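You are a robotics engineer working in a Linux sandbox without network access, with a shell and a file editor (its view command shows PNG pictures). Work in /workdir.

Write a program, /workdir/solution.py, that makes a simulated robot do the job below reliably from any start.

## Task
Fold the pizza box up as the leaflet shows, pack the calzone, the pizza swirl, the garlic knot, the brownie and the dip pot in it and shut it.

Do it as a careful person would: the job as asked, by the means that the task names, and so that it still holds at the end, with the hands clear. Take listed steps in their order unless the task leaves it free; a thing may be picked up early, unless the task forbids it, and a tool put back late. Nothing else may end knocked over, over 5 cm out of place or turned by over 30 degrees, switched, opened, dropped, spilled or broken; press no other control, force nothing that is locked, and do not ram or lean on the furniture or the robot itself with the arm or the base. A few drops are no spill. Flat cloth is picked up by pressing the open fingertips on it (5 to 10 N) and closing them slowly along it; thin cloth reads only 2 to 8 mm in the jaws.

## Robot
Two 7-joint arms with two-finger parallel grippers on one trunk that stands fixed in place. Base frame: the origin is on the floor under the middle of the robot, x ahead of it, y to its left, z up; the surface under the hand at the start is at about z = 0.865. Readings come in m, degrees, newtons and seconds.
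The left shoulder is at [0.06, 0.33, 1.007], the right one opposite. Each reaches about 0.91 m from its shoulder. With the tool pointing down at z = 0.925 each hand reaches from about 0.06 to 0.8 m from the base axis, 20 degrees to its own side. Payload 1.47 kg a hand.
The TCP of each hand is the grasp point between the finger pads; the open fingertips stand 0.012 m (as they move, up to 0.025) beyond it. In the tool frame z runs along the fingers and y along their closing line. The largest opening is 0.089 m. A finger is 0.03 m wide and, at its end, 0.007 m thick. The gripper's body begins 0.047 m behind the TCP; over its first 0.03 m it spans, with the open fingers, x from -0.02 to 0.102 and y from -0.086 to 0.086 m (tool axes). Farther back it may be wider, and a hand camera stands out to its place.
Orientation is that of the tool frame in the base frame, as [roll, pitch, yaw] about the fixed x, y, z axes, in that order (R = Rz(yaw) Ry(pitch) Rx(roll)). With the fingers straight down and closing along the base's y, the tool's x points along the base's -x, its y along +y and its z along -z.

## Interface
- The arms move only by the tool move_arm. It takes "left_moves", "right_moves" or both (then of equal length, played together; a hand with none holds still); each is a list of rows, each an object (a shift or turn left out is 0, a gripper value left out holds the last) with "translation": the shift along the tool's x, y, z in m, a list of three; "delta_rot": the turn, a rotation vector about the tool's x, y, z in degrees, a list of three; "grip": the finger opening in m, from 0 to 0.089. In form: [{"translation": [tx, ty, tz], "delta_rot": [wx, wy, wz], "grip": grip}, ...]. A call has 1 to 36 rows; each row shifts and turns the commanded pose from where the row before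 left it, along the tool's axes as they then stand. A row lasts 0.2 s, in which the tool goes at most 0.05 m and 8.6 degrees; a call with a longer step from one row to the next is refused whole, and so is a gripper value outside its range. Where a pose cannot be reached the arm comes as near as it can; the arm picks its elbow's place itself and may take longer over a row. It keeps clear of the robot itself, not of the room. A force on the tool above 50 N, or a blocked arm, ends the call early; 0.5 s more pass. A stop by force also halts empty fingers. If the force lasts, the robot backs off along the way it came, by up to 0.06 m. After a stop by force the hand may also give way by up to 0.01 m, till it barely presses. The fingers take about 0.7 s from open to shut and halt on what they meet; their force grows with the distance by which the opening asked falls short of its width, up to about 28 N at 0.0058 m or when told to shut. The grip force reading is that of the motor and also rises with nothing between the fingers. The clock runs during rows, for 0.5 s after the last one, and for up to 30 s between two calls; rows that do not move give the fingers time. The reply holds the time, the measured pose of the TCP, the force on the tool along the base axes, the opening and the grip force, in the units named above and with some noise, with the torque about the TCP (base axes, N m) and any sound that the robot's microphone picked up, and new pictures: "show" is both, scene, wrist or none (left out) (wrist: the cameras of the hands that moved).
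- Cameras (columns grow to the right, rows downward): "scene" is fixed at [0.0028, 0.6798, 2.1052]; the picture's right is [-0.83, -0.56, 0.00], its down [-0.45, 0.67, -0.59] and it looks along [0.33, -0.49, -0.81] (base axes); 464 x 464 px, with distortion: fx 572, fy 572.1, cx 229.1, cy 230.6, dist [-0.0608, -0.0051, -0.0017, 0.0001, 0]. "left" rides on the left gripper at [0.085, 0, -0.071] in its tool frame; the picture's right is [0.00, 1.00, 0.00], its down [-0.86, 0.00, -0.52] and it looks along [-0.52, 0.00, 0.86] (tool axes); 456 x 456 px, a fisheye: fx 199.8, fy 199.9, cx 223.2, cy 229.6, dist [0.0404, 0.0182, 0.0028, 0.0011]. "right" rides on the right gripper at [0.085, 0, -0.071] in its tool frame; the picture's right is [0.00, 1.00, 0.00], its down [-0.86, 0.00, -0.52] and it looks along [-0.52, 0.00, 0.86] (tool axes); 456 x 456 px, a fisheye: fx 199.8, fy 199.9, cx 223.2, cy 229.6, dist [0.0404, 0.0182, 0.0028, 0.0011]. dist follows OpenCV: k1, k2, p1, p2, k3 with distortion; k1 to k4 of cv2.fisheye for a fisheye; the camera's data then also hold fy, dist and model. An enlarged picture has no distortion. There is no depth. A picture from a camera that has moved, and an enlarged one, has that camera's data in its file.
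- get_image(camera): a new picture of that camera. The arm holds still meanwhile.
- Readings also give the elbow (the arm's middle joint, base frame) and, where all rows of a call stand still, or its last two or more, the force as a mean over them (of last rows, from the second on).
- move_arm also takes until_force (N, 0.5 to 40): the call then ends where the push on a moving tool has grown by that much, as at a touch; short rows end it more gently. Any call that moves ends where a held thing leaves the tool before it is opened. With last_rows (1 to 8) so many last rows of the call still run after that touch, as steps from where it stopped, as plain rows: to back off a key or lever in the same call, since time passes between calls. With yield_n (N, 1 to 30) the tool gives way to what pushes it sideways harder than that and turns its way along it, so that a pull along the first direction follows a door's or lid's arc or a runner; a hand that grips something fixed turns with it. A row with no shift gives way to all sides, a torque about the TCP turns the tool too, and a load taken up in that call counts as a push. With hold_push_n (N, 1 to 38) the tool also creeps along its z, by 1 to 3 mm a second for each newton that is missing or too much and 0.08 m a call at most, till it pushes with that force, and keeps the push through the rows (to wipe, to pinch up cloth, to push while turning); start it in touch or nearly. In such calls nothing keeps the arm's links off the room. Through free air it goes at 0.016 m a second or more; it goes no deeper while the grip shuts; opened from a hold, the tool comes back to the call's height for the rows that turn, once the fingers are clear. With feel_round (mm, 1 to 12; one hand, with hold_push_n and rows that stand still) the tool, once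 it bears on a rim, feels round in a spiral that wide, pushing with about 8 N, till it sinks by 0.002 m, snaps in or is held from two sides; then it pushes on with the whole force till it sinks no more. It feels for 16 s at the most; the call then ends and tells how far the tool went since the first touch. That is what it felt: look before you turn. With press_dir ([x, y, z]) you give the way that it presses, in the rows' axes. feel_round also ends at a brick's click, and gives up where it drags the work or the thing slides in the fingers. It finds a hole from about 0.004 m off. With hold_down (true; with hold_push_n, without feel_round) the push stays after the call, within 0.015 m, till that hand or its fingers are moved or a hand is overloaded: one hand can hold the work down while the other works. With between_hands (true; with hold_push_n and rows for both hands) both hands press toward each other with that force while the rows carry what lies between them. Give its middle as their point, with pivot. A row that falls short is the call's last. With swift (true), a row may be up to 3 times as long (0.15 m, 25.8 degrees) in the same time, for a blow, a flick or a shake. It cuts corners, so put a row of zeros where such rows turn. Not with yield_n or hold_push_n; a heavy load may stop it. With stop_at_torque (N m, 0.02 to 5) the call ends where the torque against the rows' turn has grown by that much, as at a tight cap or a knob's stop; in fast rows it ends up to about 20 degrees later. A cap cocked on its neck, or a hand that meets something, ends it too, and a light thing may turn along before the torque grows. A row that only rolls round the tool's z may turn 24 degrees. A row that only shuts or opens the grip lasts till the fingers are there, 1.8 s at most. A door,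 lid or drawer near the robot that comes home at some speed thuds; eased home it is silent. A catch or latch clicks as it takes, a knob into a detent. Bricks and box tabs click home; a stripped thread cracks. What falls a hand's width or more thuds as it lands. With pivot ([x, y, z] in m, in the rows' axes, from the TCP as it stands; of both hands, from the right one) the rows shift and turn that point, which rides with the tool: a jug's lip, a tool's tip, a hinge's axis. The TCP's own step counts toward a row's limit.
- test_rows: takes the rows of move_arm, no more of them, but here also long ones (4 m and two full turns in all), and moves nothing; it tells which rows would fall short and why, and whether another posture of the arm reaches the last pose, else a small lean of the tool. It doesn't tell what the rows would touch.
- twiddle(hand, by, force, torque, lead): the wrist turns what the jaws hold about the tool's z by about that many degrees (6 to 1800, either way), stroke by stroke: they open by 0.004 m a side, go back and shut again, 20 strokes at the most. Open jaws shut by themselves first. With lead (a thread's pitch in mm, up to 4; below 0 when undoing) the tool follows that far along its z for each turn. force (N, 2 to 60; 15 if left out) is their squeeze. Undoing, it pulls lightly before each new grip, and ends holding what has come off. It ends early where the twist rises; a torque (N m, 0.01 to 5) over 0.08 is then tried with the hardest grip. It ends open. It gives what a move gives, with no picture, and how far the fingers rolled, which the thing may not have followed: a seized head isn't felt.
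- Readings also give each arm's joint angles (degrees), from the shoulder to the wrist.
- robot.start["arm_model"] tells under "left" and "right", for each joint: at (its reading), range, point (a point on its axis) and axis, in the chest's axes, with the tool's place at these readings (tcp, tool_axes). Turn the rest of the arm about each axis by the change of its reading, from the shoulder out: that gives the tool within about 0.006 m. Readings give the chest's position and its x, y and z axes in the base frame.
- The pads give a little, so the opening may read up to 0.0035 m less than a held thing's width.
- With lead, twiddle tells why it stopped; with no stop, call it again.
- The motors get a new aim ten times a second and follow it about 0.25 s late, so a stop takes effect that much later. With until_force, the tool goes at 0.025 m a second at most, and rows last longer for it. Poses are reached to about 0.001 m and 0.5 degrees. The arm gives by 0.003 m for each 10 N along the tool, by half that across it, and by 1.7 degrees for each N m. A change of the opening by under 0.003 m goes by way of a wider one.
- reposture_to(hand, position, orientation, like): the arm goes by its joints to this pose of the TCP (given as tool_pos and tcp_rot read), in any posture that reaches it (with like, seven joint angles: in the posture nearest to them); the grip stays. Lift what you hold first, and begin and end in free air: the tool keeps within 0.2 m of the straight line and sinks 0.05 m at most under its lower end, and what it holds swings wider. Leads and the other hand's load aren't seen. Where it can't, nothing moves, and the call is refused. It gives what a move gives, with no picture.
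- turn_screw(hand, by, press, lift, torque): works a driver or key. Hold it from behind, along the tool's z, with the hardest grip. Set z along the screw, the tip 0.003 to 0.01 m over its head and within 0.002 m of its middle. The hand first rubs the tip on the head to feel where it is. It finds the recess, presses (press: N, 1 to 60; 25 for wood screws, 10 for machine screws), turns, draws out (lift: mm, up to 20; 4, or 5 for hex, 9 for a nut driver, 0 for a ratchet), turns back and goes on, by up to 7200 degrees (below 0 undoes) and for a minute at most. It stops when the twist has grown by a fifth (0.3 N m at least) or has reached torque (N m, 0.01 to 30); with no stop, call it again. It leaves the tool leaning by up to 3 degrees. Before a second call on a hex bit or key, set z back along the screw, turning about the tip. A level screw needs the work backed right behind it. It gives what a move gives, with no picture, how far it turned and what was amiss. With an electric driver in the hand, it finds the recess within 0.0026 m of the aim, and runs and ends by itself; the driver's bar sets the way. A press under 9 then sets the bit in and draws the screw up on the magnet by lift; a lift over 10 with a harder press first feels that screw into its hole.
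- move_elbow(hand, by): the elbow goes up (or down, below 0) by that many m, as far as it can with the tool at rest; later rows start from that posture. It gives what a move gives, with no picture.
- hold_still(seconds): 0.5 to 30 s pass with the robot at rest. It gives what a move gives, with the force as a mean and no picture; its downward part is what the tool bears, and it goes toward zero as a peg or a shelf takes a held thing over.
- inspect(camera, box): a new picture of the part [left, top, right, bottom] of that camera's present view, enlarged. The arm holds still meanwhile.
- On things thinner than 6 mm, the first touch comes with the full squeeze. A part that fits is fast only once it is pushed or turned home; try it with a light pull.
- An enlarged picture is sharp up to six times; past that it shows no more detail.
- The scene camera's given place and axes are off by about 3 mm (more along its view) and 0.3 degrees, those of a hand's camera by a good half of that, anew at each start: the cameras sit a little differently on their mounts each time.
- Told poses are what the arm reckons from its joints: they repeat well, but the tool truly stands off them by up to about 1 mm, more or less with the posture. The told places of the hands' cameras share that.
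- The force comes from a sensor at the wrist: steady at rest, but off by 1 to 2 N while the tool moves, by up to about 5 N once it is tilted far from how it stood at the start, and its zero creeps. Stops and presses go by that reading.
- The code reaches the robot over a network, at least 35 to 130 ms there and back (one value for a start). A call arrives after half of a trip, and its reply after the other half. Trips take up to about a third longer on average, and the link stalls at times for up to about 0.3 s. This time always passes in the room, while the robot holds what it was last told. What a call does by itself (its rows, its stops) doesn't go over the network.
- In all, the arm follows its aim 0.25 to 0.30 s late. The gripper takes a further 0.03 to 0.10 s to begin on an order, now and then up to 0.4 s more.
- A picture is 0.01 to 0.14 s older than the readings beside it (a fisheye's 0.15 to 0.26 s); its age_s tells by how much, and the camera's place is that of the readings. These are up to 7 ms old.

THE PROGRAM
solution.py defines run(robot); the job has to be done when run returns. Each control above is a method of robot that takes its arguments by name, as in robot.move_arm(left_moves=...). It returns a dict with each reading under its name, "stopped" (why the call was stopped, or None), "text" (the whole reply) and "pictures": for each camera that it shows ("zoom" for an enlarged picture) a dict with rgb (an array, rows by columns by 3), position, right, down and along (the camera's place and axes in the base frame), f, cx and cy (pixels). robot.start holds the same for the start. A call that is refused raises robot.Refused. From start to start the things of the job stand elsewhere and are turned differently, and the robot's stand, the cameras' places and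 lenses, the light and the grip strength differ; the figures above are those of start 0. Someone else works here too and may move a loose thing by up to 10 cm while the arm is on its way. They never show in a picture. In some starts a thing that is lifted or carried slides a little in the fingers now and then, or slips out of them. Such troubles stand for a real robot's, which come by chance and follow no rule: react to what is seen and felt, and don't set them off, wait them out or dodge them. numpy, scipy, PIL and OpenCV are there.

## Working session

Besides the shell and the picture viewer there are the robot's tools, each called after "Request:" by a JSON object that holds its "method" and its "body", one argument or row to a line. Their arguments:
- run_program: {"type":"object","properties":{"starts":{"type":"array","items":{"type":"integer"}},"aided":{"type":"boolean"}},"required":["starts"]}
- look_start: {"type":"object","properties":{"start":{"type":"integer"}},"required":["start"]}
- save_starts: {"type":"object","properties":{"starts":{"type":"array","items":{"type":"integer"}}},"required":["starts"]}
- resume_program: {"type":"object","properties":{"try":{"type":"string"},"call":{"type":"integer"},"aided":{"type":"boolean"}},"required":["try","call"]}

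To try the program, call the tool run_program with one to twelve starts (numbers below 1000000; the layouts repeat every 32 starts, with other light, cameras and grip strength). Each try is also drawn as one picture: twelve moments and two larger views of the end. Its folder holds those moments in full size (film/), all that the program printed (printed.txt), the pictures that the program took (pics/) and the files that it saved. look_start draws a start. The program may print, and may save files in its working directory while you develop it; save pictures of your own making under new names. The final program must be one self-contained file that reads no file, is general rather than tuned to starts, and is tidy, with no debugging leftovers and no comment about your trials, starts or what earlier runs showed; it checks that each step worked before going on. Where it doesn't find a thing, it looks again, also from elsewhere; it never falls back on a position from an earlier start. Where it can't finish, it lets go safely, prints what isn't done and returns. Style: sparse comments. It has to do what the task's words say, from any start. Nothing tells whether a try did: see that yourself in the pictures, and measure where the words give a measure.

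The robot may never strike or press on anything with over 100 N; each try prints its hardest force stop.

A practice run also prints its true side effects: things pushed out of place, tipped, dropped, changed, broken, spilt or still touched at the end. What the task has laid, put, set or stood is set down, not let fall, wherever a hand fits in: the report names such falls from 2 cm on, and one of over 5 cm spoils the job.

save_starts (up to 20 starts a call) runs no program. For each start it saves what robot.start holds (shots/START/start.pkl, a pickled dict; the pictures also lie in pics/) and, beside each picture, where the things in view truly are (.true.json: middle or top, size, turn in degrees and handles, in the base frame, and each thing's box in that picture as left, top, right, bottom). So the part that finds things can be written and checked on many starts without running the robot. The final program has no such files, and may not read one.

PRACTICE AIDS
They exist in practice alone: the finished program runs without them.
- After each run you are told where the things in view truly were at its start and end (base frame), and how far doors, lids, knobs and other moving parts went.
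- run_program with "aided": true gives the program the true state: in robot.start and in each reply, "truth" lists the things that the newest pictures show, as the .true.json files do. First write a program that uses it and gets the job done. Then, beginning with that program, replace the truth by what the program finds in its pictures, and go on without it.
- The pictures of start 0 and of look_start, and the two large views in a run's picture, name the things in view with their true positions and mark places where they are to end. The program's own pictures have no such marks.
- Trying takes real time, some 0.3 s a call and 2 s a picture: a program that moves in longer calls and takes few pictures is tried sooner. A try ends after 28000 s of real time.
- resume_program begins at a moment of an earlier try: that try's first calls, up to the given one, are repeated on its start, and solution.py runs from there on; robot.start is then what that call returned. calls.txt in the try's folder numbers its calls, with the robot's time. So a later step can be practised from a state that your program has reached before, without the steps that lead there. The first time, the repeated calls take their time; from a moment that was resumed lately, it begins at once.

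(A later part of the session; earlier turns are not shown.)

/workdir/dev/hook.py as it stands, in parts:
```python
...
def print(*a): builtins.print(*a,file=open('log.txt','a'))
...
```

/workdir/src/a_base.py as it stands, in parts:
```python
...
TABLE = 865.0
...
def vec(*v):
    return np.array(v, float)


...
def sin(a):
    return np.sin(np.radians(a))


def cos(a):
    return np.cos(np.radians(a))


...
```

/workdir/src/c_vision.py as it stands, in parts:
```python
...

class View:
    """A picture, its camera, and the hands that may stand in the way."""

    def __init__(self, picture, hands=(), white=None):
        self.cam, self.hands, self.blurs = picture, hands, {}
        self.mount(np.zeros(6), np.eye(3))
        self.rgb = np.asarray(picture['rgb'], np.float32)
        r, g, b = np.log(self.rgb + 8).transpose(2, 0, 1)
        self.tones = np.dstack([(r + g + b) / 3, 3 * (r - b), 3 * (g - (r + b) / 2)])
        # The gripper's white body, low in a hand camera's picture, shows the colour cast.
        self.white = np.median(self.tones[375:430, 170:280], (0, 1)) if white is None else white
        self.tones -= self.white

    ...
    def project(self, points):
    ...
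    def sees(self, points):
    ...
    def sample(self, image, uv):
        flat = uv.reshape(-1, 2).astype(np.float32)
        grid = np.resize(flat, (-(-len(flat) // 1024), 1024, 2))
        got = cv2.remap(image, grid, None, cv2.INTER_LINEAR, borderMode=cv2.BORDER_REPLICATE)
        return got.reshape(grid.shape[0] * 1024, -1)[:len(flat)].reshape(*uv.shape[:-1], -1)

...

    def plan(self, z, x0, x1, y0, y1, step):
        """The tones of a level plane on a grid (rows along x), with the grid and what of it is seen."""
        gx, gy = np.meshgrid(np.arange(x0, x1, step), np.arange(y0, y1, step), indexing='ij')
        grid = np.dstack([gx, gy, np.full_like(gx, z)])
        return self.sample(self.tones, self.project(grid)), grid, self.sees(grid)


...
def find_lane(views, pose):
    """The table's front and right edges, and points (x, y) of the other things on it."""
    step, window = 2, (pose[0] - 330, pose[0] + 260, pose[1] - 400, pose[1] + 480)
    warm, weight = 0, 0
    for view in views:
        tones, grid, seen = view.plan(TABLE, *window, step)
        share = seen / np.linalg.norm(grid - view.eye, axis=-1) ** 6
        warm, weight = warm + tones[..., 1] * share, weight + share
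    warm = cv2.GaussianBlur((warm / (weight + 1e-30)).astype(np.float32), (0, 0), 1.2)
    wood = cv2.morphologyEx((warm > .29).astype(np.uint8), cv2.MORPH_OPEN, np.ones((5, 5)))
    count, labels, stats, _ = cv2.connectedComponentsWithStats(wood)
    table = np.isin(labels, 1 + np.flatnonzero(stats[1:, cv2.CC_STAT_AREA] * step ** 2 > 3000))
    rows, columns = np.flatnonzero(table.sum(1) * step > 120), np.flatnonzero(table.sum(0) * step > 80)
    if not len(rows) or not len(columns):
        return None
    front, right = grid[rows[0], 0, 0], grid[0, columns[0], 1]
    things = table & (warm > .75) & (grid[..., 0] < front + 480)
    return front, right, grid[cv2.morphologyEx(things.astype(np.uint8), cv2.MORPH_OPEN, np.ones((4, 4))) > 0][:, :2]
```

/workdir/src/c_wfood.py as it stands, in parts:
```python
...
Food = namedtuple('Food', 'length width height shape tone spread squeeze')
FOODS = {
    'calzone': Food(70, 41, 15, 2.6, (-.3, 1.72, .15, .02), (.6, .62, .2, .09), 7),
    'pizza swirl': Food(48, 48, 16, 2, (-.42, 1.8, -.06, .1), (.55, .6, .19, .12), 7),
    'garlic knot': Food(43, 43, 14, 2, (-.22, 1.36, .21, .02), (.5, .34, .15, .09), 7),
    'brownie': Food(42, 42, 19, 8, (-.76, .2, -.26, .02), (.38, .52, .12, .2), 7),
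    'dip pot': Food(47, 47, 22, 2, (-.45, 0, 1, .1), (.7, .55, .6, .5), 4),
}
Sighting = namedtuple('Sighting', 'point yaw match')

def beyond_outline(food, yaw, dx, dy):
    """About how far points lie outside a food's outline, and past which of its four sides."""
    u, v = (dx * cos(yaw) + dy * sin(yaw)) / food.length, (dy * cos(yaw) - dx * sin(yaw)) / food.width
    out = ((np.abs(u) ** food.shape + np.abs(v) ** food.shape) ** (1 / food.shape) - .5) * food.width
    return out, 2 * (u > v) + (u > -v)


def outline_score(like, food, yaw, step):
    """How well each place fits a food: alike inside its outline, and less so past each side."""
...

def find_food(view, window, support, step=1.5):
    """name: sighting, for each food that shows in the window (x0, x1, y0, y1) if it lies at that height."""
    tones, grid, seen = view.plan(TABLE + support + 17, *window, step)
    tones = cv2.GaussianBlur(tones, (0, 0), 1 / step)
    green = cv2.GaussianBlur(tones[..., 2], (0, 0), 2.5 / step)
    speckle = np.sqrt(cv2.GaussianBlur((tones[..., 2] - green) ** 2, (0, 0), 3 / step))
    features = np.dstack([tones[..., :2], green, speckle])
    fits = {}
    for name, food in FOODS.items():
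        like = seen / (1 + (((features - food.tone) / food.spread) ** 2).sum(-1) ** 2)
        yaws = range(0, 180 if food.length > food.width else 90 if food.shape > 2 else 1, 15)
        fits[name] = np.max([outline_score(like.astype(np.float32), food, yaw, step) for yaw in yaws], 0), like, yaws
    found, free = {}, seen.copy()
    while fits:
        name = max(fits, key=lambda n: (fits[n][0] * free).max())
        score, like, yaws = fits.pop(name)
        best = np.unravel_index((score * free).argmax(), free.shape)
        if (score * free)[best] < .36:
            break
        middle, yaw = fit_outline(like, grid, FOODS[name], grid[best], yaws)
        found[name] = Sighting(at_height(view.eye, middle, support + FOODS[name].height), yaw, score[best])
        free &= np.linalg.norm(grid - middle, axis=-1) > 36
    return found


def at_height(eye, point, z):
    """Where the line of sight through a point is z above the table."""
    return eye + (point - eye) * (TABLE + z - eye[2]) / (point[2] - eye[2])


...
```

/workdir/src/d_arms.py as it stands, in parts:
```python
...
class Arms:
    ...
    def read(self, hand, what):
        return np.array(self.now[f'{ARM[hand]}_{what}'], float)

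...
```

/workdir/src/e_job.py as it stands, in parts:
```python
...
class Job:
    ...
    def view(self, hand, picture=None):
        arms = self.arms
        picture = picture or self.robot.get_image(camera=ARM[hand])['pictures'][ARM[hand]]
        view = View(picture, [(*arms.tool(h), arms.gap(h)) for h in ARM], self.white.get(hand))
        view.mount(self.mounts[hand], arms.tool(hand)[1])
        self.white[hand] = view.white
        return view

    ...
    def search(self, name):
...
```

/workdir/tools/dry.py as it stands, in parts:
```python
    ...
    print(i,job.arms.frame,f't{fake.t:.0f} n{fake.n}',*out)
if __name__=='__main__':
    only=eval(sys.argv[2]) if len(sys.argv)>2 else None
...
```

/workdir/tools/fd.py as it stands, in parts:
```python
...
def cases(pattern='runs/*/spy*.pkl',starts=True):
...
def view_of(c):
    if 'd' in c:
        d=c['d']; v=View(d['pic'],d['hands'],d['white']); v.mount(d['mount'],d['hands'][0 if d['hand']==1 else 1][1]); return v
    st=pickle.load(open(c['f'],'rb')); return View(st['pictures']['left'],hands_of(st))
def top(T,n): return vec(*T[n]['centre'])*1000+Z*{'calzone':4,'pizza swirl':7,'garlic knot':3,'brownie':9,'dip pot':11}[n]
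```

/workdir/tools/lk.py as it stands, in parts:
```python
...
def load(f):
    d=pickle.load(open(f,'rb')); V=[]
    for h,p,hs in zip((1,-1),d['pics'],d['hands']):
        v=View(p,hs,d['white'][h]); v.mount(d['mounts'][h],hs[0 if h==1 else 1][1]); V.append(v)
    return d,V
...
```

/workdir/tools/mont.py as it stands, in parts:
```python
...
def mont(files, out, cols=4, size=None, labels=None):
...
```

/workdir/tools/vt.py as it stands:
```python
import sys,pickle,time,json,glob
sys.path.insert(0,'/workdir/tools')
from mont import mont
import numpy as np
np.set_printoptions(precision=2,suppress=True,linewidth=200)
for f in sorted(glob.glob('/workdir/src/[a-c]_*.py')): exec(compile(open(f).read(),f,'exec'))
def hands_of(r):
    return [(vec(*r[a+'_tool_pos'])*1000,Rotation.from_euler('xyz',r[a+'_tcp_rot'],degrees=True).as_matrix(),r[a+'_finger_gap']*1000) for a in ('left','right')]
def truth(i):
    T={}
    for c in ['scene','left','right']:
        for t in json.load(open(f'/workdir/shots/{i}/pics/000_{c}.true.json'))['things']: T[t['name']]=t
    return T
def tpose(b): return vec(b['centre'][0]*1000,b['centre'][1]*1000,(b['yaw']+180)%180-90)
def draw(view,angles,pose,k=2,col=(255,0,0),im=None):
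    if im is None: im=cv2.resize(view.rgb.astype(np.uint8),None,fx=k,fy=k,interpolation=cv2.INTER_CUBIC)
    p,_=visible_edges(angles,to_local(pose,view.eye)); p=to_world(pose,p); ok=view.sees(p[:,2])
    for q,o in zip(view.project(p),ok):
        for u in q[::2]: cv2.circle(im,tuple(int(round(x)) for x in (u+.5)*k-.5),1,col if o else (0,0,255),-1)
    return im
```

```bash
cd /workdir && cp -r src /tmp/src_045 && python3 - <<'E'
s=open('src/c_vision.py').read()
def rep(a,b,n=1):
    global s
    assert s.count(a)==n,(a,s.count(a))
    s=s.replace(a,b)
rep('''class View:''','''def tones_of(rgb):
    """Brightness, warmth and greenness."""
    r, g, b = np.log(rgb).transpose(2, 0, 1)
    return np.dstack([(r + g + b) / 3, 3 * (r - b), 3 * (g - (r + b) / 2)])


class View:''')
rep('''        r, g, b = np.log(self.rgb + 8).transpose(2, 0, 1)
        self.tones = np.dstack([(r + g + b) / 3, 3 * (r - b), 3 * (g - (r + b) / 2)])
''','''        self.tones = tones_of(self.rgb + 8)
''')
rep('''    def plan(self, z, x0, x1, y0, y1, step):
        """The tones of a level plane on a grid (rows along x), with the grid and what of it is seen."""''','''    def clear_tones(self):
        """The tones without the lens's haze, which the black fingers show; shade then leaves a colour as it is."""
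        light = cv2.GaussianBlur(self.rgb ** 2.2, (0, 0), .8)
        haze = .72 * np.percentile(light[80:376, 80:376], 2, (0, 1)).astype(np.float32)
        return tones_of(np.maximum(light - haze, 200) ** (1 / 2.2)) - self.white.astype(np.float32)

    def plan(self, tones, z, x0, x1, y0, y1, step):
        """The tones on a level grid (rows along x), with the grid and what of it is seen."""''')
rep("return self.sample(self.tones, self.project(grid)), grid","return self.sample(tones, self.project(grid)), grid")
rep("view.plan(TABLE, *window, step)","view.plan(view.tones, TABLE, *window, step)")
open('src/c_vision.py','w').write(s)
s=open('src/c_wfood.py').read()
rep('''def find_food(view, window, support, step=1.5):
    """name: sighting, for each food that shows in the window (x0, x1, y0, y1) if it lies at that height."""
    tones, grid, seen = view.plan(TABLE + support + 17, *window, step)
    tones = cv2.GaussianBlur(tones, (0, 0), 1 / step)
    green = cv2.GaussianBlur(tones[..., 2], (0, 0), 2.5 / step)
    speckle = np.sqrt(cv2.GaussianBlur((tones[..., 2] - green) ** 2, (0, 0), 3 / step))
    features = np.dstack([tones[..., :2], green, speckle])
''','''def food_features(tones, step):
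    tones = cv2.GaussianBlur(tones, (0, 0), 1 / step)
    green = cv2.GaussianBlur(tones[..., 2], (0, 0), 2.5 / step)
    speckle = np.sqrt(cv2.GaussianBlur((tones[..., 2] - green) ** 2, (0, 0), 3 / step))
    return np.dstack([tones[..., :2], green, speckle])


def find_food(view, window, support, step=1.5):
    """name: sighting, for each food that shows in the window (x0, x1, y0, y1) if it lies at that height."""
    tones, grid, seen = view.plan(view.clear_tones(), TABLE + support + 17, *window, step)
    features = food_features(tones, step)
''')
open('src/c_wfood.py','w').write(s)
E
cat > /tmp/px4.py <<'E'
exec(open('/workdir/tools/fd.py').read())
C=cases(); P={}; A={n:[] for n in FOODS}
for c in C:
    v=view_of(c); T=c['T']; ct=v.clear_tones()
    for n,f in FOODS.items():
        if n not in T: continue
        p=top(T,n); t,g,seen=v.plan(ct,p[2],p[0]-48,p[0]+48,p[1]-48,p[1]+48,1.5)
        if not seen.all() or np.linalg.norm(p-v.eye)>380: continue
        F=food_features(t,1.5); o=beyond_outline(f,T[n]['yaw'],*np.moveaxis(g[...,:2]-p[:2],-1,0))[0]
        P.setdefault(n,[]).append(F[o<-3]); P.setdefault(n+' ring',[]).append(F[(o>5)&(o<12)])
        if np.linalg.norm((p-v.eye)[:2])<45:
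            R=cv2.getRotationMatrix2D((32,32),-T[n]['yaw'],1); A[n].append(cv2.warpAffine(v.sample(v.rgb,v.project(g)),R,(64,64)))
for n,x in P.items():
    x=np.concatenate(x); print(n,len(x),np.median(x,0),np.percentile(x,5,0),np.percentile(x,95,0))
ims=[]
for n in FOODS:
    print(n,len(A[n]))
    for a in A[n][::max(1,len(A[n])//6)][:6]:
        im=cv2.resize((a*1.4).clip(0,255).astype(np.uint8),None,fx=3,fy=3); u=(np.arange(192)-96)*.5
        o=beyond_outline(FOODS[n],0,u[:,None],u)[0]; im[np.abs(o)<.25]=(0,255,255); ims.append(im)
mont(ims,'/workdir/view/m.png',6)
E
python3 /tmp/px4.py
```

```text
calzone 81267 [-0.59  2.3   0.3   0.02] [-1.01  1.8   0.11  0.01] [-0.24  2.67  0.36  0.04]
calzone ring 88235 [-0.72  0.25  0.03  0.01] [-1.24  0.14 -0.12  0.  ] [-0.21  1.76  0.1   0.05]
pizza swirl 58580 [-0.71  2.47  0.13  0.07] [-1.03  1.92 -0.03  0.02] [-0.4   3.08  0.24  0.14]
pizza swirl ring 58132 [-0.86  0.33  0.    0.02] [-1.3   0.1  -0.15  0.01] [-0.34  1.7   0.05  0.04]
garlic knot 57720 [-0.45  1.73  0.31  0.02] [-0.83  1.49  0.22  0.01] [-0.12  1.95  0.36  0.03]
garlic knot ring 71040 [-0.94  1.07 -0.03  0.02] [-1.44  0.1  -0.14  0.01] [-0.47  1.69  0.06  0.04]
brownie 61113 [-1.19  0.8  -0.24  0.02] [-1.45  0.53 -0.31  0.01] [-0.96  1.07 -0.18  0.04]
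brownie ring 77544 [-1.    1.13 -0.07  0.02] [-1.61 -0.03 -0.19  0.01] [-0.52  1.71  0.03  0.05]
dip pot 63451 [-0.76  0.11  1.33  0.1 ] [-1.   -0.04  0.08  0.01] [0.38 0.22 1.64 0.18]
dip pot ring 67348 [-0.95  1.2  -0.04  0.05] [-1.38  0.09 -0.13  0.01] [-0.32  1.65  0.12  0.11]
calzone 76
pizza swirl 12
garlic knot 12
brownie 16
dip pot 17
```

View /workdir/view/m.png

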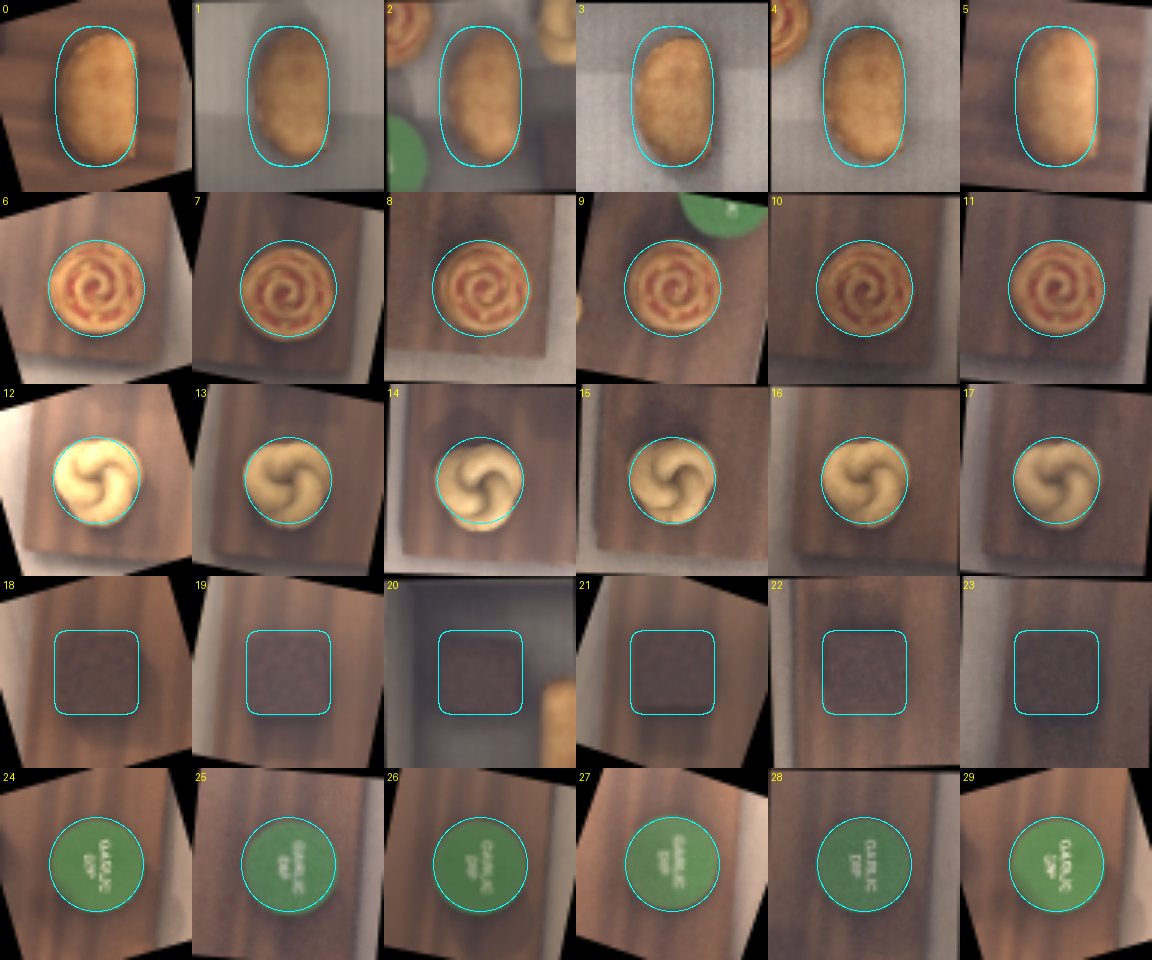

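```bash
cd /workdir && python3 - <<'E'
import pickle,glob,json
for f in ('runs/045_start0/spy134.pkl','runs/045_start0/spy151.pkl','runs/045_start0/spy338.pkl','runs/045_start12/spy257.pkl'):
    print(pickle.load(open(f,'rb'))['T']['calzone'])
T=pickle.load(open('runs/045_start12/spy257.pkl','rb'))['T']
for n in ('pizza swirl','garlic knot','brownie','dip pot'): print(n,T[n]['size'])
E
ls runs/045_start0 | grep -v -E 'spy|look'; cat runs/045_start0/printed.txt | head; grep -c 'left the tool' runs/045*/log.txt; grep -B1 -A1 'left the tool' runs/045_start{5,12,28,30,7}/log.txt | cut -c9-150 | head -50
```

```text
{'name': 'calzone', 'centre': [0.4, 0.377, 0.888], 'size': [0.07, 0.041, 0.022], 'yaw': 11.0, 'tilt': 0, 'foot_top_z': [0.877, 0.899]}
{'name': 'calzone', 'centre': [0.448, -0.147, 0.879], 'size': [0.07, 0.041, 0.022], 'yaw': 89.0, 'tilt': 0, 'foot_top_z': [0.868, 0.89]}
{'name': 'calzone', 'centre': [0.448, -0.147, 0.879], 'size': [0.07, 0.041, 0.022], 'yaw': 89.0, 'tilt': 0, 'foot_top_z': [0.868, 0.89]}
{'name': 'calzone', 'centre': [0.497, -0.246, 0.879], 'size': [0.07, 0.041, 0.022], 'yaw': -88.0, 'tilt': 0, 'foot_top_z': [0.868, 0.89]}
pizza swirl [0.048, 0.048, 0.019]
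garlic knot [0.043, 0.043, 0.022]
brownie [0.042, 0.042, 0.02]
dip pot [0.047, 0.047, 0.022]
calls.txt
film
film.png
joints.pkl
log.txt
pics
printed.txt
solution.py
runs/045_start0/log.txt:5
runs/045_start12/log.txt:3
runs/045_start20/log.txt:12
runs/045_start23/log.txt:0
runs/045_start28/log.txt:1
runs/045_start30/log.txt:1
runs/045_start5/log.txt:0
runs/045_start7/log.txt:0
_start12/log.txt-#170 t439 R(91,179,14)a(-179,0,0)F(0,0,0)g48f0.1 box(0,-1,0) piz(91,178,21)
_start12/log.txt:#171 t441 R(90,178,13)a(-179,0,0)F(0,0,1)g46f4.6 box(0,-1,0) piz(91,178,21) !! stopped in row 2 (right hand): the held thing 
_start12/log.txt:#172 t443 R(91,179,15)a(-179,0,0)F(0,0,1)g42f3.1 box(0,-1,0) piz(91,179,21) !! stopped in row 2 (right hand): the held thing 
_start12/log.txt-#173 t444 R(91,179,24)a(-179,0,0)F(0,0,0)g42f2.1 box(0,-1,0) piz(91,179,31)

_start12/log.txt-#192 t469 R(9,160,15)a(-179,0,0)F(0,0,0)g43f0.1 box(0,-1,0) gar(11,159,23)
_start12/log.txt:#193 t471 R(9,160,15)a(-179,0,0)F(0,0,0)g40f2.0 box(0,-1,0) gar(11,159,23) !! stopped in row 2 (right hand): the held thing l
_start12/log.txt-#194 t472 R(8,159,14)a(-179,0,0)F(0,0,0)g50f0.3 box(0,-1,0) gar(11,159,23)

_start28/log.txt-#83 t241 L(-77,19,57)a(270,8,10)F(1,0,2)g52 fw81 iw9 box(1,0,0)
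_start28/log.txt:#84 t247 L(-81,19,13)a(270,0,10)F(3,0,1)g23 iw67 box(1,0,0) !! stopped in row 23 (left hand): the held thing left the tool
_start28/log.txt-#85 t250 L(-89,17,14)a(270,0,10)F(2,0,2)g9 wt70 iw110 box(0,-1,0)

_start30/log.txt-#169 t438 R(37,244,16)a(-182,0,0)F(1,0,0)g47f0.1 box(-1,1,0) piz(36,244,21)
_start30/log.txt:#170 t439 R(37,244,16)a(-182,0,0)F(0,0,0)g45f2.3 box(-1,1,0) piz(36,244,22) !! stopped in row 2 (right hand): the held thing 
_start30/log.txt-#171 t440 R(37,244,15)a(-182,0,0)F(1,0,1)g42f2.7 box(-1,1,0) piz(36,244,21)
```

```bash
cd /workdir && ./st 045_start12 14 24 175 | sed -n 8,24p; echo; ./st 045_start20 12 200 170 | grep -v GLANCE | awk '/^== 13/{p=1} p' | sed -n '5,62p' | sed 's/ box([^)]*)//; s/stopped in row . (.* hand): the held thing left the tool/LEFT/'
```

```text
#188 t463 R(8,160,43)a(-179,0,0)F(0,0,0)g56f0.0 box(0,-1,0) gar(11,157,23)
#189 t465 R(9,160,15)a(-179,0,0)F(0,0,0)g56f0.1 box(0,-1,0) gar(11,157,23)
#190 t467 R(8,160,14)a(-179,0,0)F(0,0,0)g49f0.0 box(0,-1,0) gar(11,157,23)
#191 t468 R(8,160,14)a(-179,0,0)F(0,0,0)g46f0.0 box(0,-1,0) gar(11,158,23)
#192 t469 R(9,160,15)a(-179,0,0)F(0,0,0)g43f0.1 box(0,-1,0) gar(11,159,23)
#193 t471 R(9,160,15)a(-179,0,0)F(0,0,0)g40f2.0 box(0,-1,0) gar(11,159,23) !! stopped in row 2 (right hand): the held thing left the tool
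#194 t472 R(8,159,14)a(-179,0,0)F(0,0,0)g50f0.3 box(0,-1,0) gar(11,159,23)
#195 t473 L(-60,486,220)a(181,0,0)F(0,1,0)g60f0.1 R(8,159,14)a(-179,0,0)F(0,0,0)g37f2.1 box(0,-1,0) gar(11,158,23)
#196 t475 R(8,159,24)a(-179,0,0)F(0,0,0)g37f1.7 box(0,-1,0) gar(11,159,33)
#197 t476 R(1,136,45)a(-179,0,0)F(0,0,0)g37f1.5 box(0,-1,0) gar(3,135,54)
GLANCE 6 [-0.4 -1.5  0.6] 0.61
#199 t478 R(-45,-37,58)a(-179,0,0)F(0,0,0)g37f1.9 box(0,-1,0) gar(-42,-37,67)
#200 t480 R(-45,-37,34)a(-179,0,0)F(0,0,0)g37f2.2 box(0,-1,0) gar(-42,-37,43)
#201 t482 R(-45,-36,6)a(-179,0,0)F(0,0,0)g37f1.3 box(0,-1,0) gar(-42,-37,15)
#202 t484 R(-45,-36,77)a(-179,0,0)F(0,0,0)g50f0.1 box(0,-1,0) gar(-42,-37,14)
#203 t486 R(-70,0,124)a(-179,0,0)F(0,0,0)g80f0.0 box(0,-1,0) gar(-42,-37,14)
GLANCE 6 [-0.8  0.4  0. ] 0.58

SPY 162 dip0.83(1,2) piz0.71(-1,1) gar0.57(-3,2) bro0.49(-14,5)
#163 t422 R(-84,326,71)a(-180,0,0)F(0,0,0)g78f0.1 piz(-85,325,21)
SPY 164 gar0.71(3,3) piz0.67(1,3) dip0.62(6,5) bro0.40(2,8)
AIM (array([-85.5, 326. ,   9. ]), (np.int64(-180), 0, 0))
#165 t423 R(-84,326,40)a(-180,0,0)F(0,1,0)g61f0.0 piz(-85,325,21)
#166 t425 R(-84,326,12)a(-180,0,0)F(0,0,0)g61f0.1 piz(-85,325,21)
#167 t427 R(-84,326,12)a(-180,0,0)F(0,0,0)g54f0.1 piz(-85,325,21)
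#168 t428 R(-84,326,13)a(-180,0,0)F(0,0,0)g56f0.1 piz(-85,325,21)
#169 t429 R(-86,327,14)a(-180,0,0)F(0,0,0)g48f0.1 piz(-87,327,23)
#170 t430 R(-86,326,13)a(-180,0,0)F(0,0,0)g45f1.3 piz(-88,327,22)
#171 t432 R(-86,326,14)a(-180,0,0)F(0,0,0)g42f3.1 piz(-88,326,23)
#172 t433 R(-86,327,23)a(-180,0,0)F(0,0,-1)g42f3.0 piz(-88,327,33)
#173 t435 R(-32,193,46)a(-180,0,0)F(1,-1,0)g41f0.1 piz(-71,297,21) !! LEFT
#174 t436 L(-60,629,219)a(180,0,0)F(0,-1,0)g60f0.0 R(-34,196,45)a(-180,0,0)F(0,0,0)g41f0.0 piz(-71,297,21)
#175 t437 L(-60,629,219)a(180,0,0)F(0,-1,0)g60f0.0 R(-34,196,45)a(-180,0,0)F(0,0,0)g41f0.0 piz(-71,297,21)
#176 t439 R(-34,195,31)a(-180,0,0)F(0,0,0)g41f0.0 piz(-71,297,21) !! touch 
#177 t441 R(-34,194,77)a(-180,0,0)F(0,0,0)g55f0.1 piz(-71,297,21)
#178 t443 R(-71,-1,125)a(-180,0,0)F(0,0,0)g80f0.1 piz(-71,297,21)
SPY 180 cal0.65(3,1)
   CHECK FAILED
== 13 pack the pizza swirl
#181 t446 R(-11,-235,200)a(-180,0,0)F(0,0,0)g60f0.2 piz(-71,297,21)
#182 t450 L(-142,295,183)a(180,0,0)F(0,-1,0)g80f0.1 piz(-71,297,21)
SPY 183 dip0.84(0,0) gar0.72(-1,-1) piz0.70(-1,-1) bro0.59(-2,0)
#184 t454 L(-61,604,221)a(180,0,0)F(0,-1,0)g60f0.1 piz(-71,297,21)
#185 t455 R(-10,-236,200)a(-180,0,0)F(0,0,0)g60f0.0 piz(-71,297,21)
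#186 t459 R(-132,234,105)a(-135,0,0)F(0,0,0)g78f0.1 piz(-71,297,21)
SPY 187 dip0.83(1,2) gar0.69(-1,1) bro0.65(-4,3) piz0.63(-1,1) cal0.51(71,176)
#188 t461 R(-72,297,74)a(-135,0,0)F(0,0,0)g78f0.1 piz(-71,297,21)
SPY 189 dip0.83(1,3) gar0.67(0,3) piz0.60(0,3) bro0.55(0,2)
AIM (array([-72.2, 297.4,   7.9]), (np.int64(-135), 0, 0))
#190 t463 R(-73,296,41)a(-135,0,0)F(0,0,0)g61f0.1 piz(-71,297,21)
#191 t465 R(-73,296,13)a(-135,0,0)F(0,0,0)g61f0.1 piz(-71,297,21)
#192 t467 R(-73,297,13)a(-135,0,0)F(0,0,0)g54f0.1 piz(-71,297,21)
#193 t468 R(-73,297,13)a(-135,0,0)F(0,0,0)g51f0.0 piz(-71,297,21)
#194 t469 R(-73,297,12)a(-135,0,0)F(0,0,0)g47f0.0 piz(-72,297,21)
#195 t470 R(-72,297,13)a(-135,0,0)F(0,0,0)g44f1.9 piz(-71,298,22)
#196 t472 R(-73,296,13)a(-135,0,0)F(0,0,0)g43f3.8 piz(-71,298,22) !! LEFT
#197 t473 R(-72,298,22)a(-134,0,0)F(0,0,1)g42f2.4 piz(-71,299,21) !! LEFT
#198 t475 R(-11,135,45)a(-180,0,0)F(-1,0,0)g42f1.5 piz(-10,134,44)
#200 t478 R(55,-37,59)a(-180,0,0)F(0,0,0)g42f1.4 piz(56,-38,59)t1
#201 t479 R(55,-36,34)a(-180,0,0)F(0,0,0)g42f1.5 piz(55,-37,33)t1
#202 t481 R(56,-37,12)a(-180,0,0)F(0,0,0)g42f2.2 piz(57,-37,14) !! touch 
#203 t484 R(55,-36,77)a(-180,0,0)F(0,0,0)g55f0.1 piz(57,-37,12)
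#204 t485 R(-71,1,124)a(-180,0,0)F(0,0,0)g80f0.1 piz(57,-37,12)
SPY 206 cal0.66(3,2) piz0.58(0,2)
== 14 pack the garlic knot
#207 t488 R(-10,-232,201)a(-180,0,0)F(0,0,0)g60f0.1 gar(-8,330,23)
#208 t490 L(-65,616,220)a(180,0,0)F(0,0,0)g60f0.0 gar(-8,330,23)
#209 t491 L(-65,616,220)a(180,0,0)F(0,-1,0)g60f0.0 R(-11,-233,202)a(-180,0,0)F(0,0,0)g60f0.0 gar(-8,330,23) REPOSTURE (-17,-29,0,121,0,89,-3)(-9,-29,-6,121,-
#210 t494 L(-92,333,106)a(180,0,0)F(0,-1,0)g72f0.0 gar(-8,330,23)
SPY 211 dip0.83(2,0) gar0.68(0,-1) bro0.61(0,1)
#212 t496 L(-8,329,73)a(181,0,0)F(0,-1,0)g72f0.1 gar(-8,330,23)
SPY 213 gar0.68(1,-1) bro0.50(6,0)
AIM (array([ -7.4, 329. ,  11. ]), (np.int64(180), 0, 0))
#214 t498 L(-8,329,44)a(180,0,0)F(0,0,0)g56f0.1 gar(-8,330,23)
#215 t500 L(-8,329,15)a(180,0,0)F(0,0,0)g56f0.0 gar(-8,330,23)
#216 t501 L(-8,329,16)a(180,0,0)F(0,-1,0)g50f0.1 gar(-8,330,23)
```

```bash
cd /workdir && python3 - <<'E'
import pickle,glob,re
for d in sorted(glob.glob('runs/045_start*'))+['runs/043_start5']:
    L=[l for l in open(d+'/log.txt')]; J=pickle.load(open(d+'/joints.pkl','rb')); k=0; item=None; seq=[]; on=False
    for l in L:
        if l.startswith('=='): item=l.split()[-1]
        if l.startswith('AIM'): on=True; seq=[]; skip=2
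        if l.startswith('#'):
            j=J[k]; k+=1
            if on:
                h='left' if ' L(' in l else 'right'
                if ' L(' in l and ' R(' in l: h=hh
                hh=h; z=int(re.search(h[0].upper()+r'\(-?\d+,-?\d+,(-?\d+)',l)[1])
                if skip: skip-=1; t=j['time_s']; continue
                seq.append(f"{j[h+'_finger_gap']*1000:.1f}/{j[h+'_finger_force']:.1f}"+('!' if 'left the tool' in l else '')+(f"[{j['time_s']-t:.1f}]" if len(seq)>1 else '')); t=j['time_s']
                if z>20: on=False; print(d[5:].replace('_start','/'),item[:4],*seq)
E
```

```text
045/0 calz 46.7/0.0 44.1/0.0 41.2/0.3[1.1] 38.0/1.4![1.5] 34.4/2.1![1.8] 34.4/1.9[1.2]
045/0 swir 54.0/0.0 50.7/0.0 48.1/0.1[1.0] 44.5/1.1[1.0] 41.6/3.5![1.8] 41.6/2.0[1.2]
045/0 knot 49.2/0.0 46.4/0.0 42.4/0.0[1.1] 40.1/1.1![1.6] 35.2/4.5[1.2] 35.2/4.9[1.3]
045/0 brow 48.5/0.1 45.2/0.2 41.6/0.3[1.0] 37.6/2.4[1.2] 35.9/1.9![1.5] 35.5/2.0[1.3]
045/0 pot 56.4/0.0 52.4/0.1 49.6/0.0[1.1] 46.4/0.1[1.5] 46.4/13.5[1.1] 46.4/13.1[1.2]
045/12 calz 47.5/0.0 43.6/0.1 40.7/0.8[1.0] 37.2/2.0[1.3] 35.2/4.0[1.0] 35.2/3.8[1.3]
045/12 swir 53.7/0.0 50.8/0.0 47.5/0.1[1.1] 46.4/4.6![2.0] 42.0/3.1![1.7] 42.0/2.1[1.2]
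045/12 knot 48.8/0.0 45.5/0.0 42.9/0.1[1.1] 40.0/2.0![1.9] 49.9/0.3[1.6] 36.7/2.1[1.2] 36.7/1.7[1.2]
045/12 brow 48.4/0.0 44.4/0.1 42.0/1.3[1.1] 38.1/2.7[1.3] 36.1/1.1[1.8] 36.1/2.6[1.1] 36.1/2.9[1.2]
045/12 pot 56.3/0.0 52.4/0.1 49.5/0.2[1.0] 46.4/0.2[1.1] 46.4/8.5[1.2] 46.4/9.8[1.3]
045/20 calz 46.7/0.1 44.0/0.0 41.3/0.4[1.0] 39.2/0.1![1.6] 34.8/4.4[1.0] 34.8/3.2[1.2]
045/20 swir 54.5/0.1 56.0/0.1 47.6/0.1[0.9] 44.8/1.3[1.2] 41.6/3.1[1.2] 41.6/3.0[1.2]
045/20 swir 54.5/0.1 51.2/0.0 47.2/0.0[1.0] 44.4/1.9[1.0] 43.2/3.8![2.0] 42.0/2.4![1.6]
045/20 knot 49.6/0.1 45.6/0.0 42.8/0.8[1.0] 40.4/1.6![1.7] 37.2/2.9![1.5] 37.2/1.7[1.2]
045/20 knot 49.2/0.1 46.0/0.0 42.0/0.1[1.0] 39.6/0.6[1.0] 40.0/0.1![1.9] 36.4/2.5[1.1] 36.0/1.4[1.2]
045/20 brow 48.8/0.1 44.8/0.0 42.0/0.7[1.0] 38.8/1.6![1.6] 36.0/2.8![1.9] 34.8/13.1[1.7]
045/20 brow 48.0/0.1 45.2/0.0 41.3/0.0[1.0] 38.4/1.0![1.8] 36.0/3.0![1.7] 35.6/1.6[1.2]
045/20 pot 55.5/0.1 52.4/0.0 49.6/0.1[1.0] 46.7/0.1[1.0] 46.4/8.8[1.0] 46.4/9.3[1.2]
045/28 calz 47.2/0.0 43.9/0.1 40.4/0.6[1.1] 38.0/1.3[1.5] 35.6/3.3[1.3] 35.6/3.8[2.1]
045/28 swir 54.0/0.0 51.2/0.0 47.6/0.8[1.2] 44.9/1.1[1.1] 42.0/2.1[1.2] 42.0/2.7[1.3]
045/28 knot 49.7/0.0 45.6/0.0 42.8/0.3[1.8] 39.6/1.3[1.3] 37.2/3.2[1.3] 37.2/3.3[1.3]
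045/28 brow 48.4/0.1 45.2/0.0 41.6/1.2[1.2] 38.7/1.9[1.3] 36.0/3.0[1.3] 36.0/3.5[1.3]
045/28 pot 55.6/0.1 52.8/0.0 49.7/0.0[1.1] 46.8/0.1[1.1] 46.4/8.1[1.1] 46.4/8.3[1.3]
045/30 calz 47.1/0.2 44.3/0.0 40.3/0.6[1.0] 37.2/1.6[1.3] 35.3/4.1[1.2] 35.3/3.7[1.3]
045/30 swir 53.9/0.1 51.2/0.1 47.1/0.1[1.1] 45.0/2.3![1.8] 41.5/2.7[1.1] 41.5/2.6[1.2]
045/30 knot 49.3/0.0 46.5/0.0 42.5/0.1[1.1] 39.7/0.9[1.0] 36.9/2.5[1.2] 36.9/2.7[1.2]
045/30 brow 48.4/0.1 44.3/0.0 41.8/0.1[1.5] 38.4/1.8[1.3] 36.0/3.5[1.2] 36.0/3.8[1.2]
045/30 pot 55.5/0.2 52.7/0.0 49.6/0.0[1.1] 46.8/0.1[1.0] 46.5/7.6[1.0] 46.5/8.1[1.3]
045/5 calz 46.7/0.0 44.0/0.0 41.3/0.5[1.1] 36.7/2.1[1.3] 35.2/3.2[1.2] 35.2/3.1[1.3]
045/5 swir 54.5/0.1 50.8/0.0 47.5/0.1[1.0] 43.5/2.7[1.1] 42.0/2.7[1.3] 42.0/3.1[1.2]
045/5 knot 49.5/0.1 45.5/0.0 42.8/0.8[1.1] 39.3/1.7[1.2] 36.7/3.5[1.3] 36.7/3.0[1.2]
045/5 brow 48.5/0.1 44.5/0.1 42.0/0.9[1.5] 37.5/2.2[1.3] 36.5/3.7[1.3] 36.0/3.3[1.2]
045/5 pot 56.0/0.1 52.7/0.1 50.0/0.1[1.0] 46.5/0.5[1.1] 46.5/8.8[1.3] 46.5/8.7[1.2]
045/7 calz 47.1/0.1 44.0/0.1 40.3/0.4[1.1] 38.1/1.7[1.3] 35.7/3.7[1.3] 35.7/3.9[1.3]
045/7 swir 54.2/0.1 51.2/0.0 47.7/0.6[1.1] 45.0/0.7[1.0] 41.8/2.7[1.3] 41.8/2.5[1.3]
045/7 knot 49.3/0.0 45.9/0.1 43.1/0.0[1.1] 39.7/1.1[1.1] 37.2/2.5[1.2] 37.2/3.4[1.3]
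045/7 brow 48.7/0.1 45.0/0.0 41.8/0.5[1.1] 38.4/1.6[1.3] 36.0/3.5[1.2] 36.0/3.5[1.3]
045/7 pot 55.5/0.0 52.7/0.1 49.6/0.1[1.6] 46.5/1.7[1.1] 46.5/9.3[1.3] 46.5/9.7[1.3]
043/5 calz 34.8/4.8 34.8/4.3
043/5 swir 41.5/3.3 41.5/3.0
043/5 knot 36.7/3.7 36.7/3.8
043/5 brow 36.0/2.0! 35.5/1.0 32.5/3.9[2.0] 32.5/4.0[1.3]
043/5 pot 46.5/8.6 46.5/9.2
```

```bash
cd /workdir && python3 - <<'E'
s=open('src/c_wfood.py').read()
a=s.index("FOODS = {"); b=s.index("Sighting =")
s=s[:a]+'''FOODS = {
    'calzone': Food(64, 40, 15, 2.6, (-.6, 2.3, .29, .02), (.9, .65, .17, .07), 5.5),
    'pizza swirl': Food(48, 48, 16, 2, (-.7, 2.47, .11, .08), (.8, .85, .2, .1), 6.3),
    'garlic knot': Food(43, 43, 14, 2, (-.45, 1.72, .31, .02), (.8, .42, .16, .07), 6.3),
    'brownie': Food(42, 42, 19, 8, (-1.22, .76, -.26, .02), (.5, .55, .14, .15), 6.3),
    'dip pot': Food(47, 47, 22, 2, (-.6, .1, 1.25, .1), (1, .6, .75, .5), 4),
}
'''+s[b:]
open('src/c_wfood.py','w').write(s)
E
cat > tools/fe.py <<'E'
"evaluate the food detector on all saved pictures"
exec(open('/workdir/tools/fd.py').read())
import multiprocessing as mp
src=open('/workdir/src/c_wfood.py').read(); TH=float(re.search(r'\[best\] < ([.\d]+)',src)[1]); exec(re.sub(r'\[best\] < [.\d]+','[best] < .2',src))
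def one(c):
    cv2.setNumThreads(1); v=view_of(c); F=find_food(v,c['win'],c['support']); T=c['T']; o=[]
    for n,f in FOODS.items():
        vis=False
        if n in T:
            p=vec(*T[n]['centre'][:2],0)*1000+Z*(T[n]['foot_top_z'][0]*1000+f.height); w=c['win']; r=f.length/2+3
            ring=p+r*np.c_[cos(np.arange(0,360,30)),sin(np.arange(0,360,30)),np.zeros(12)]
            sup=p[2]-f.height-TABLE; q=at_height(v.eye,p,c['support']+f.height)
            vis=v.sees(ring).all() and w[0]+r<p[0]<w[1]-r and w[2]+r<p[1]<w[3]-r and np.linalg.norm((p-v.eye)[:2])<(140 if sup<8 else 260) and p[2]<TABLE+45
        if n in F:
            e=np.linalg.norm((F[n].point-q)[:2]) if n in T else 99
            per=180 if n=='calzone' else 90; dy=(F[n].yaw-T[n]['yaw']+per/2)%per-per/2 if n in T and f.shape>2 else 0
            o.append((c['tag'],n,vis,F[n].match,e,dy,np.linalg.norm((F[n].point-v.eye)[:2])))
        elif vis: o.append((c['tag'],n,vis,0,0,0,0))
    return o
if __name__=='__main__':
    with mp.Pool(2) as p: R=sum(p.map(one,cases(*sys.argv[1:2])),[])
    for n in FOODS:
        V=[r for r in R if r[1]==n and r[2]]; good=[r for r in V if r[4]<9]; N=[r for r in good if r[6]<45]
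        print(n,len(V),'score',np.percentile([r[3] for r in good],(0,5,50)),'err',np.percentile([r[4] for r in good],(50,95,100)),'near',np.percentile([r[4] for r in N],(50,95,100)),'yaw',np.percentile([abs(r[5]) for r in N],(50,100)))
        print('   low:',*[f'{r[0]}:{r[3]:.2f}' for r in sorted(good,key=lambda r:r[3])[:6] if r[3]<TH+.08])
        B=sorted([r for r in R if r[1]==n and r[4]>=9],key=lambda r:-r[3]); print('   false:',sum(r[3]>TH for r in B),*[f"{r[0]}:{r[3]:.2f}/{r[4]:.0f}{'V' if r[2] else ''}" for r in B[:7]])
E
time python3 tools/fe.py
```

```text
calzone 120 score [0.5  0.55 0.72] err [3.21 6.41 8.23] near [2.13 4.41 5.15] yaw [1.  3.5]
   low:
   false: 4 S29:0.77/10V S10:0.64/13V S30:0.58/160 045/12.163:0.37/11
pizza swirl 112 score [0.22 0.32 0.65] err [1.87 5.97 9.  ] near [1.43 2.75 2.98] yaw [0. 0.]
   low: S28:0.22 S22:0.24 S11:0.28 S26:0.28 S25:0.31 S17:0.32
   false: 7 045/30.139:0.58/10 045/7.140:0.56/9 045/20.139:0.48/11 045/12.140:0.48/9 045/5.140:0.42/10 043/5.136:0.40/11 S27:0.39/10V
garlic knot 114 score [0.57 0.62 0.72] err [1.43 4.44 7.21] near [0.97 2.18 2.78] yaw [0. 0.]
   low:
   false: 0
brownie 131 score [0.42 0.58 0.72] err [2.44 5.94 7.89] near [1.81 3.81 4.11] yaw [1.  2.5]
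   low: S1:0.42
   false: 5 045/20.162:0.56/14 045/0.205:0.56/10 045/20.164:0.49/10 045/28.209:0.43/17 045/30.162:0.41/12V 045/0.183:0.35/115 045/12.165:0.35/28
dip pot 110 score [0.61 0.76 0.81] err [1.94 4.35 5.84] near [1.71 2.14 2.26] yaw [0. 0.]
   low:
   false: 0 045/0.183:0.27/9
real	0m50.452s
user	1m30.891s
sys	0m0.536s
```

```bash
cd /workdir && cat > tools/fm.py <<'E'
"likelihood maps of some cases"
exec(open('/workdir/tools/fd.py').read())
C={c['tag']:c for c in cases()}; ims=[]
for t in sys.argv[1:]:
    c=C[t]; v=view_of(c); Fd=find_food(v,c['win'],c['support']); print(t,{k[:3]:round(float(f.match),2) for k,f in Fd.items()})
    tones,grid,seen=v.plan(v.clear_tones(),TABLE+c['support']+17,*c['win'],1.5); F=food_features(tones,1.5)
    im=v.sample(v.rgb,v.project(grid)).astype(np.uint8).copy()
    for n,f in Fd.items():
        i=np.unravel_index(np.linalg.norm(grid[...,:2]-f.point[:2],axis=-1).argmin(),seen.shape); cv2.putText(im,n[0],(int(i[1])-4,int(i[0])+4),0,.5,(0,255,255))
    ims.append(im)
    for n,food in list(FOODS.items())[:4]:
        ims.append(np.dstack([(255*seen/(1+(((F-food.tone)/food.spread)**2).sum(-1)**2)).astype(np.uint8)]*3))
        if n in c['T']: p=top(c['T'],n); print('  ',n,F[np.linalg.norm(grid[...,:2]-p[:2],axis=-1)<15].mean(0))
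mont(ims,'/workdir/view/m.png',5,260)
E
python3 tools/fm.py S30 S28 S22
```

```text
S30 {'dip': 0.78, 'gar': 0.64, 'cal': 0.58, 'bro': 0.45}
   calzone [-0.41  2.51  0.39  0.01]
   pizza swirl [-0.42  2.75  0.24  0.01]
   garlic knot [-0.17  1.76  0.39  0.01]
   brownie [-1.13  1.15 -0.22  0.01]
S28 {'dip': 0.81, 'cal': 0.77, 'gar': 0.76, 'bro': 0.67}
   calzone [-0.48  2.39  0.33  0.01]
   pizza swirl [-0.56  2.66  0.21  0.01]
   garlic knot [-0.31  1.78  0.32  0.01]
   brownie [-1.14  0.99 -0.22  0.03]
S22 {'dip': 0.8, 'gar': 0.76, 'cal': 0.75, 'bro': 0.74}
   calzone [-0.46  2.44  0.34  0.01]
   pizza swirl [-0.58  2.79  0.21  0.02]
   garlic knot [-0.32  1.84  0.35  0.01]
   brownie [-1.11  0.96 -0.25  0.01]
```

View /workdir/view/m.png

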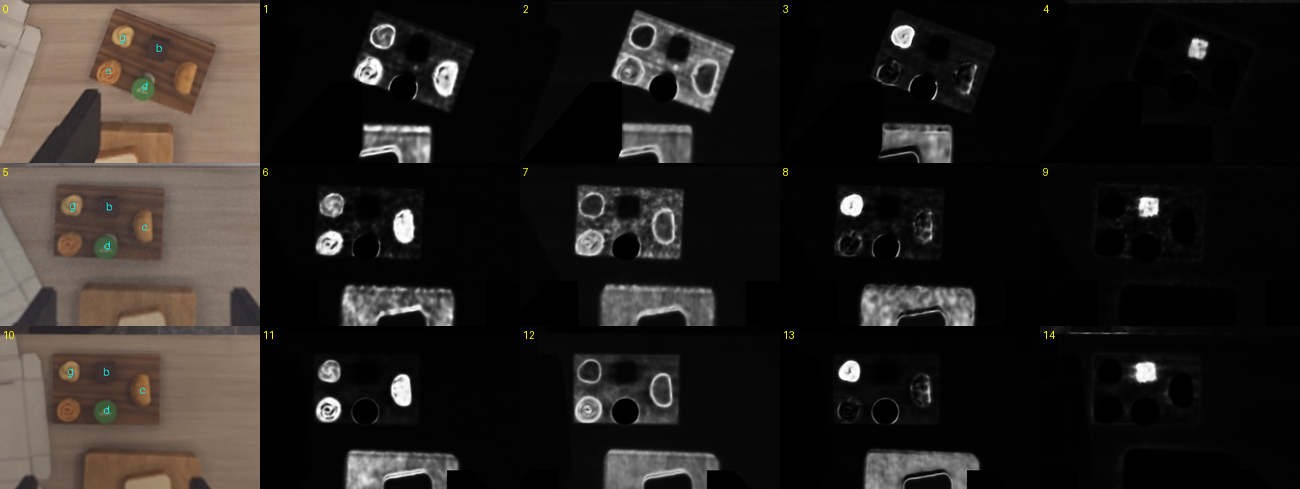

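```bash
cd /workdir && cat > /tmp/opt.py <<'E'
exec(open('/workdir/tools/fd.py').read())
n=sys.argv[1]; f=FOODS[n]; D=[]; cv2.setNumThreads(1)
for c in cases():
    if n not in c['T']: continue
    v=view_of(c); T=c['T']; p=vec(*T[n]['centre'][:2],0)*1000+Z*(T[n]['foot_top_z'][0]*1000+f.height); w=c['win']; r=f.length/2+3
    ring=p+r*np.c_[cos(np.arange(0,360,30)),sin(np.arange(0,360,30)),np.zeros(12)]
    if not(v.sees(ring).all() and w[0]+r<p[0]<w[1]-r and w[2]+r<p[1]<w[3]-r and np.linalg.norm((p-v.eye)[:2])<230 and p[2]<TABLE+45): continue
    t,g,seen=v.plan(v.clear_tones(),TABLE+c['support']+17,*w,1.5); q=at_height(v.eye,p,c['support']+17); F=food_features(t,1.5)
    F,g,seen=F[::2,::2],g[::2,::2],seen[::2,::2]
    D.append((F,seen,np.linalg.norm(g-q,axis=-1),T[n]['yaw']))
print(len(D))
def ev(x):
    a,b=[],[]
    for F,seen,d,yaw in D:
        like=(seen/(1+(((F-x[:4])/x[4:])**2).sum(-1)**2)).astype(np.float32); s=outline_score(like,f,yaw,3)
        a.append(s[d<6].max()); b.append(s[d>25].max())
    a,b=np.sort(a),np.sort(b); k=len(a)//8
    return a[:k].mean()+.3*a.mean()-.7*b[-k:].mean(),a[0],np.median(a),b[-1]
x=np.r_[f.tone,f.spread]; best=ev(x); print(x,best)
for sc in (.25,.25,.12):
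    for i in range(8):
        for s in (1,-1):
            y=x.copy(); y[i]+=s*sc*x[4+i%4]*(.6 if i<4 else 1); r=ev(y)
            if r[0]>best[0]+.002: x,best=y,r; break
print(n,x.round(3).tolist(),best)
E
(timeout 550 python3 /tmp/opt.py 'pizza swirl' & timeout 550 python3 /tmp/opt.py brownie; wait)
```

```text
106
[-0.7   2.47  0.11  0.08  0.8   0.85  0.2   0.1 ] (np.float32(0.13757621), np.float32(0.0), np.float32(0.63514787), np.float32(0.22341578))
pizza swirl [-0.58, 2.598, 0.126, 0.065, 0.704, 0.85, 0.2, 0.156] (np.float32(0.45190042), np.float32(0.35055536), np.float32(0.64508444), np.float32(0.30345657))
130
[-1.22  0.76 -0.26  0.02  0.5   0.55  0.14  0.15] (np.float32(0.47437376), np.float32(0.33236435), np.float32(0.7150017), np.float32(0.4376021))
brownie [-1.089, 0.76, -0.27, 0.02, 0.781, 0.859, 0.14, 0.15] (np.float32(0.5819843), np.float32(0.56725335), np.float32(0.7301266), np.float32(0.42445877))
```

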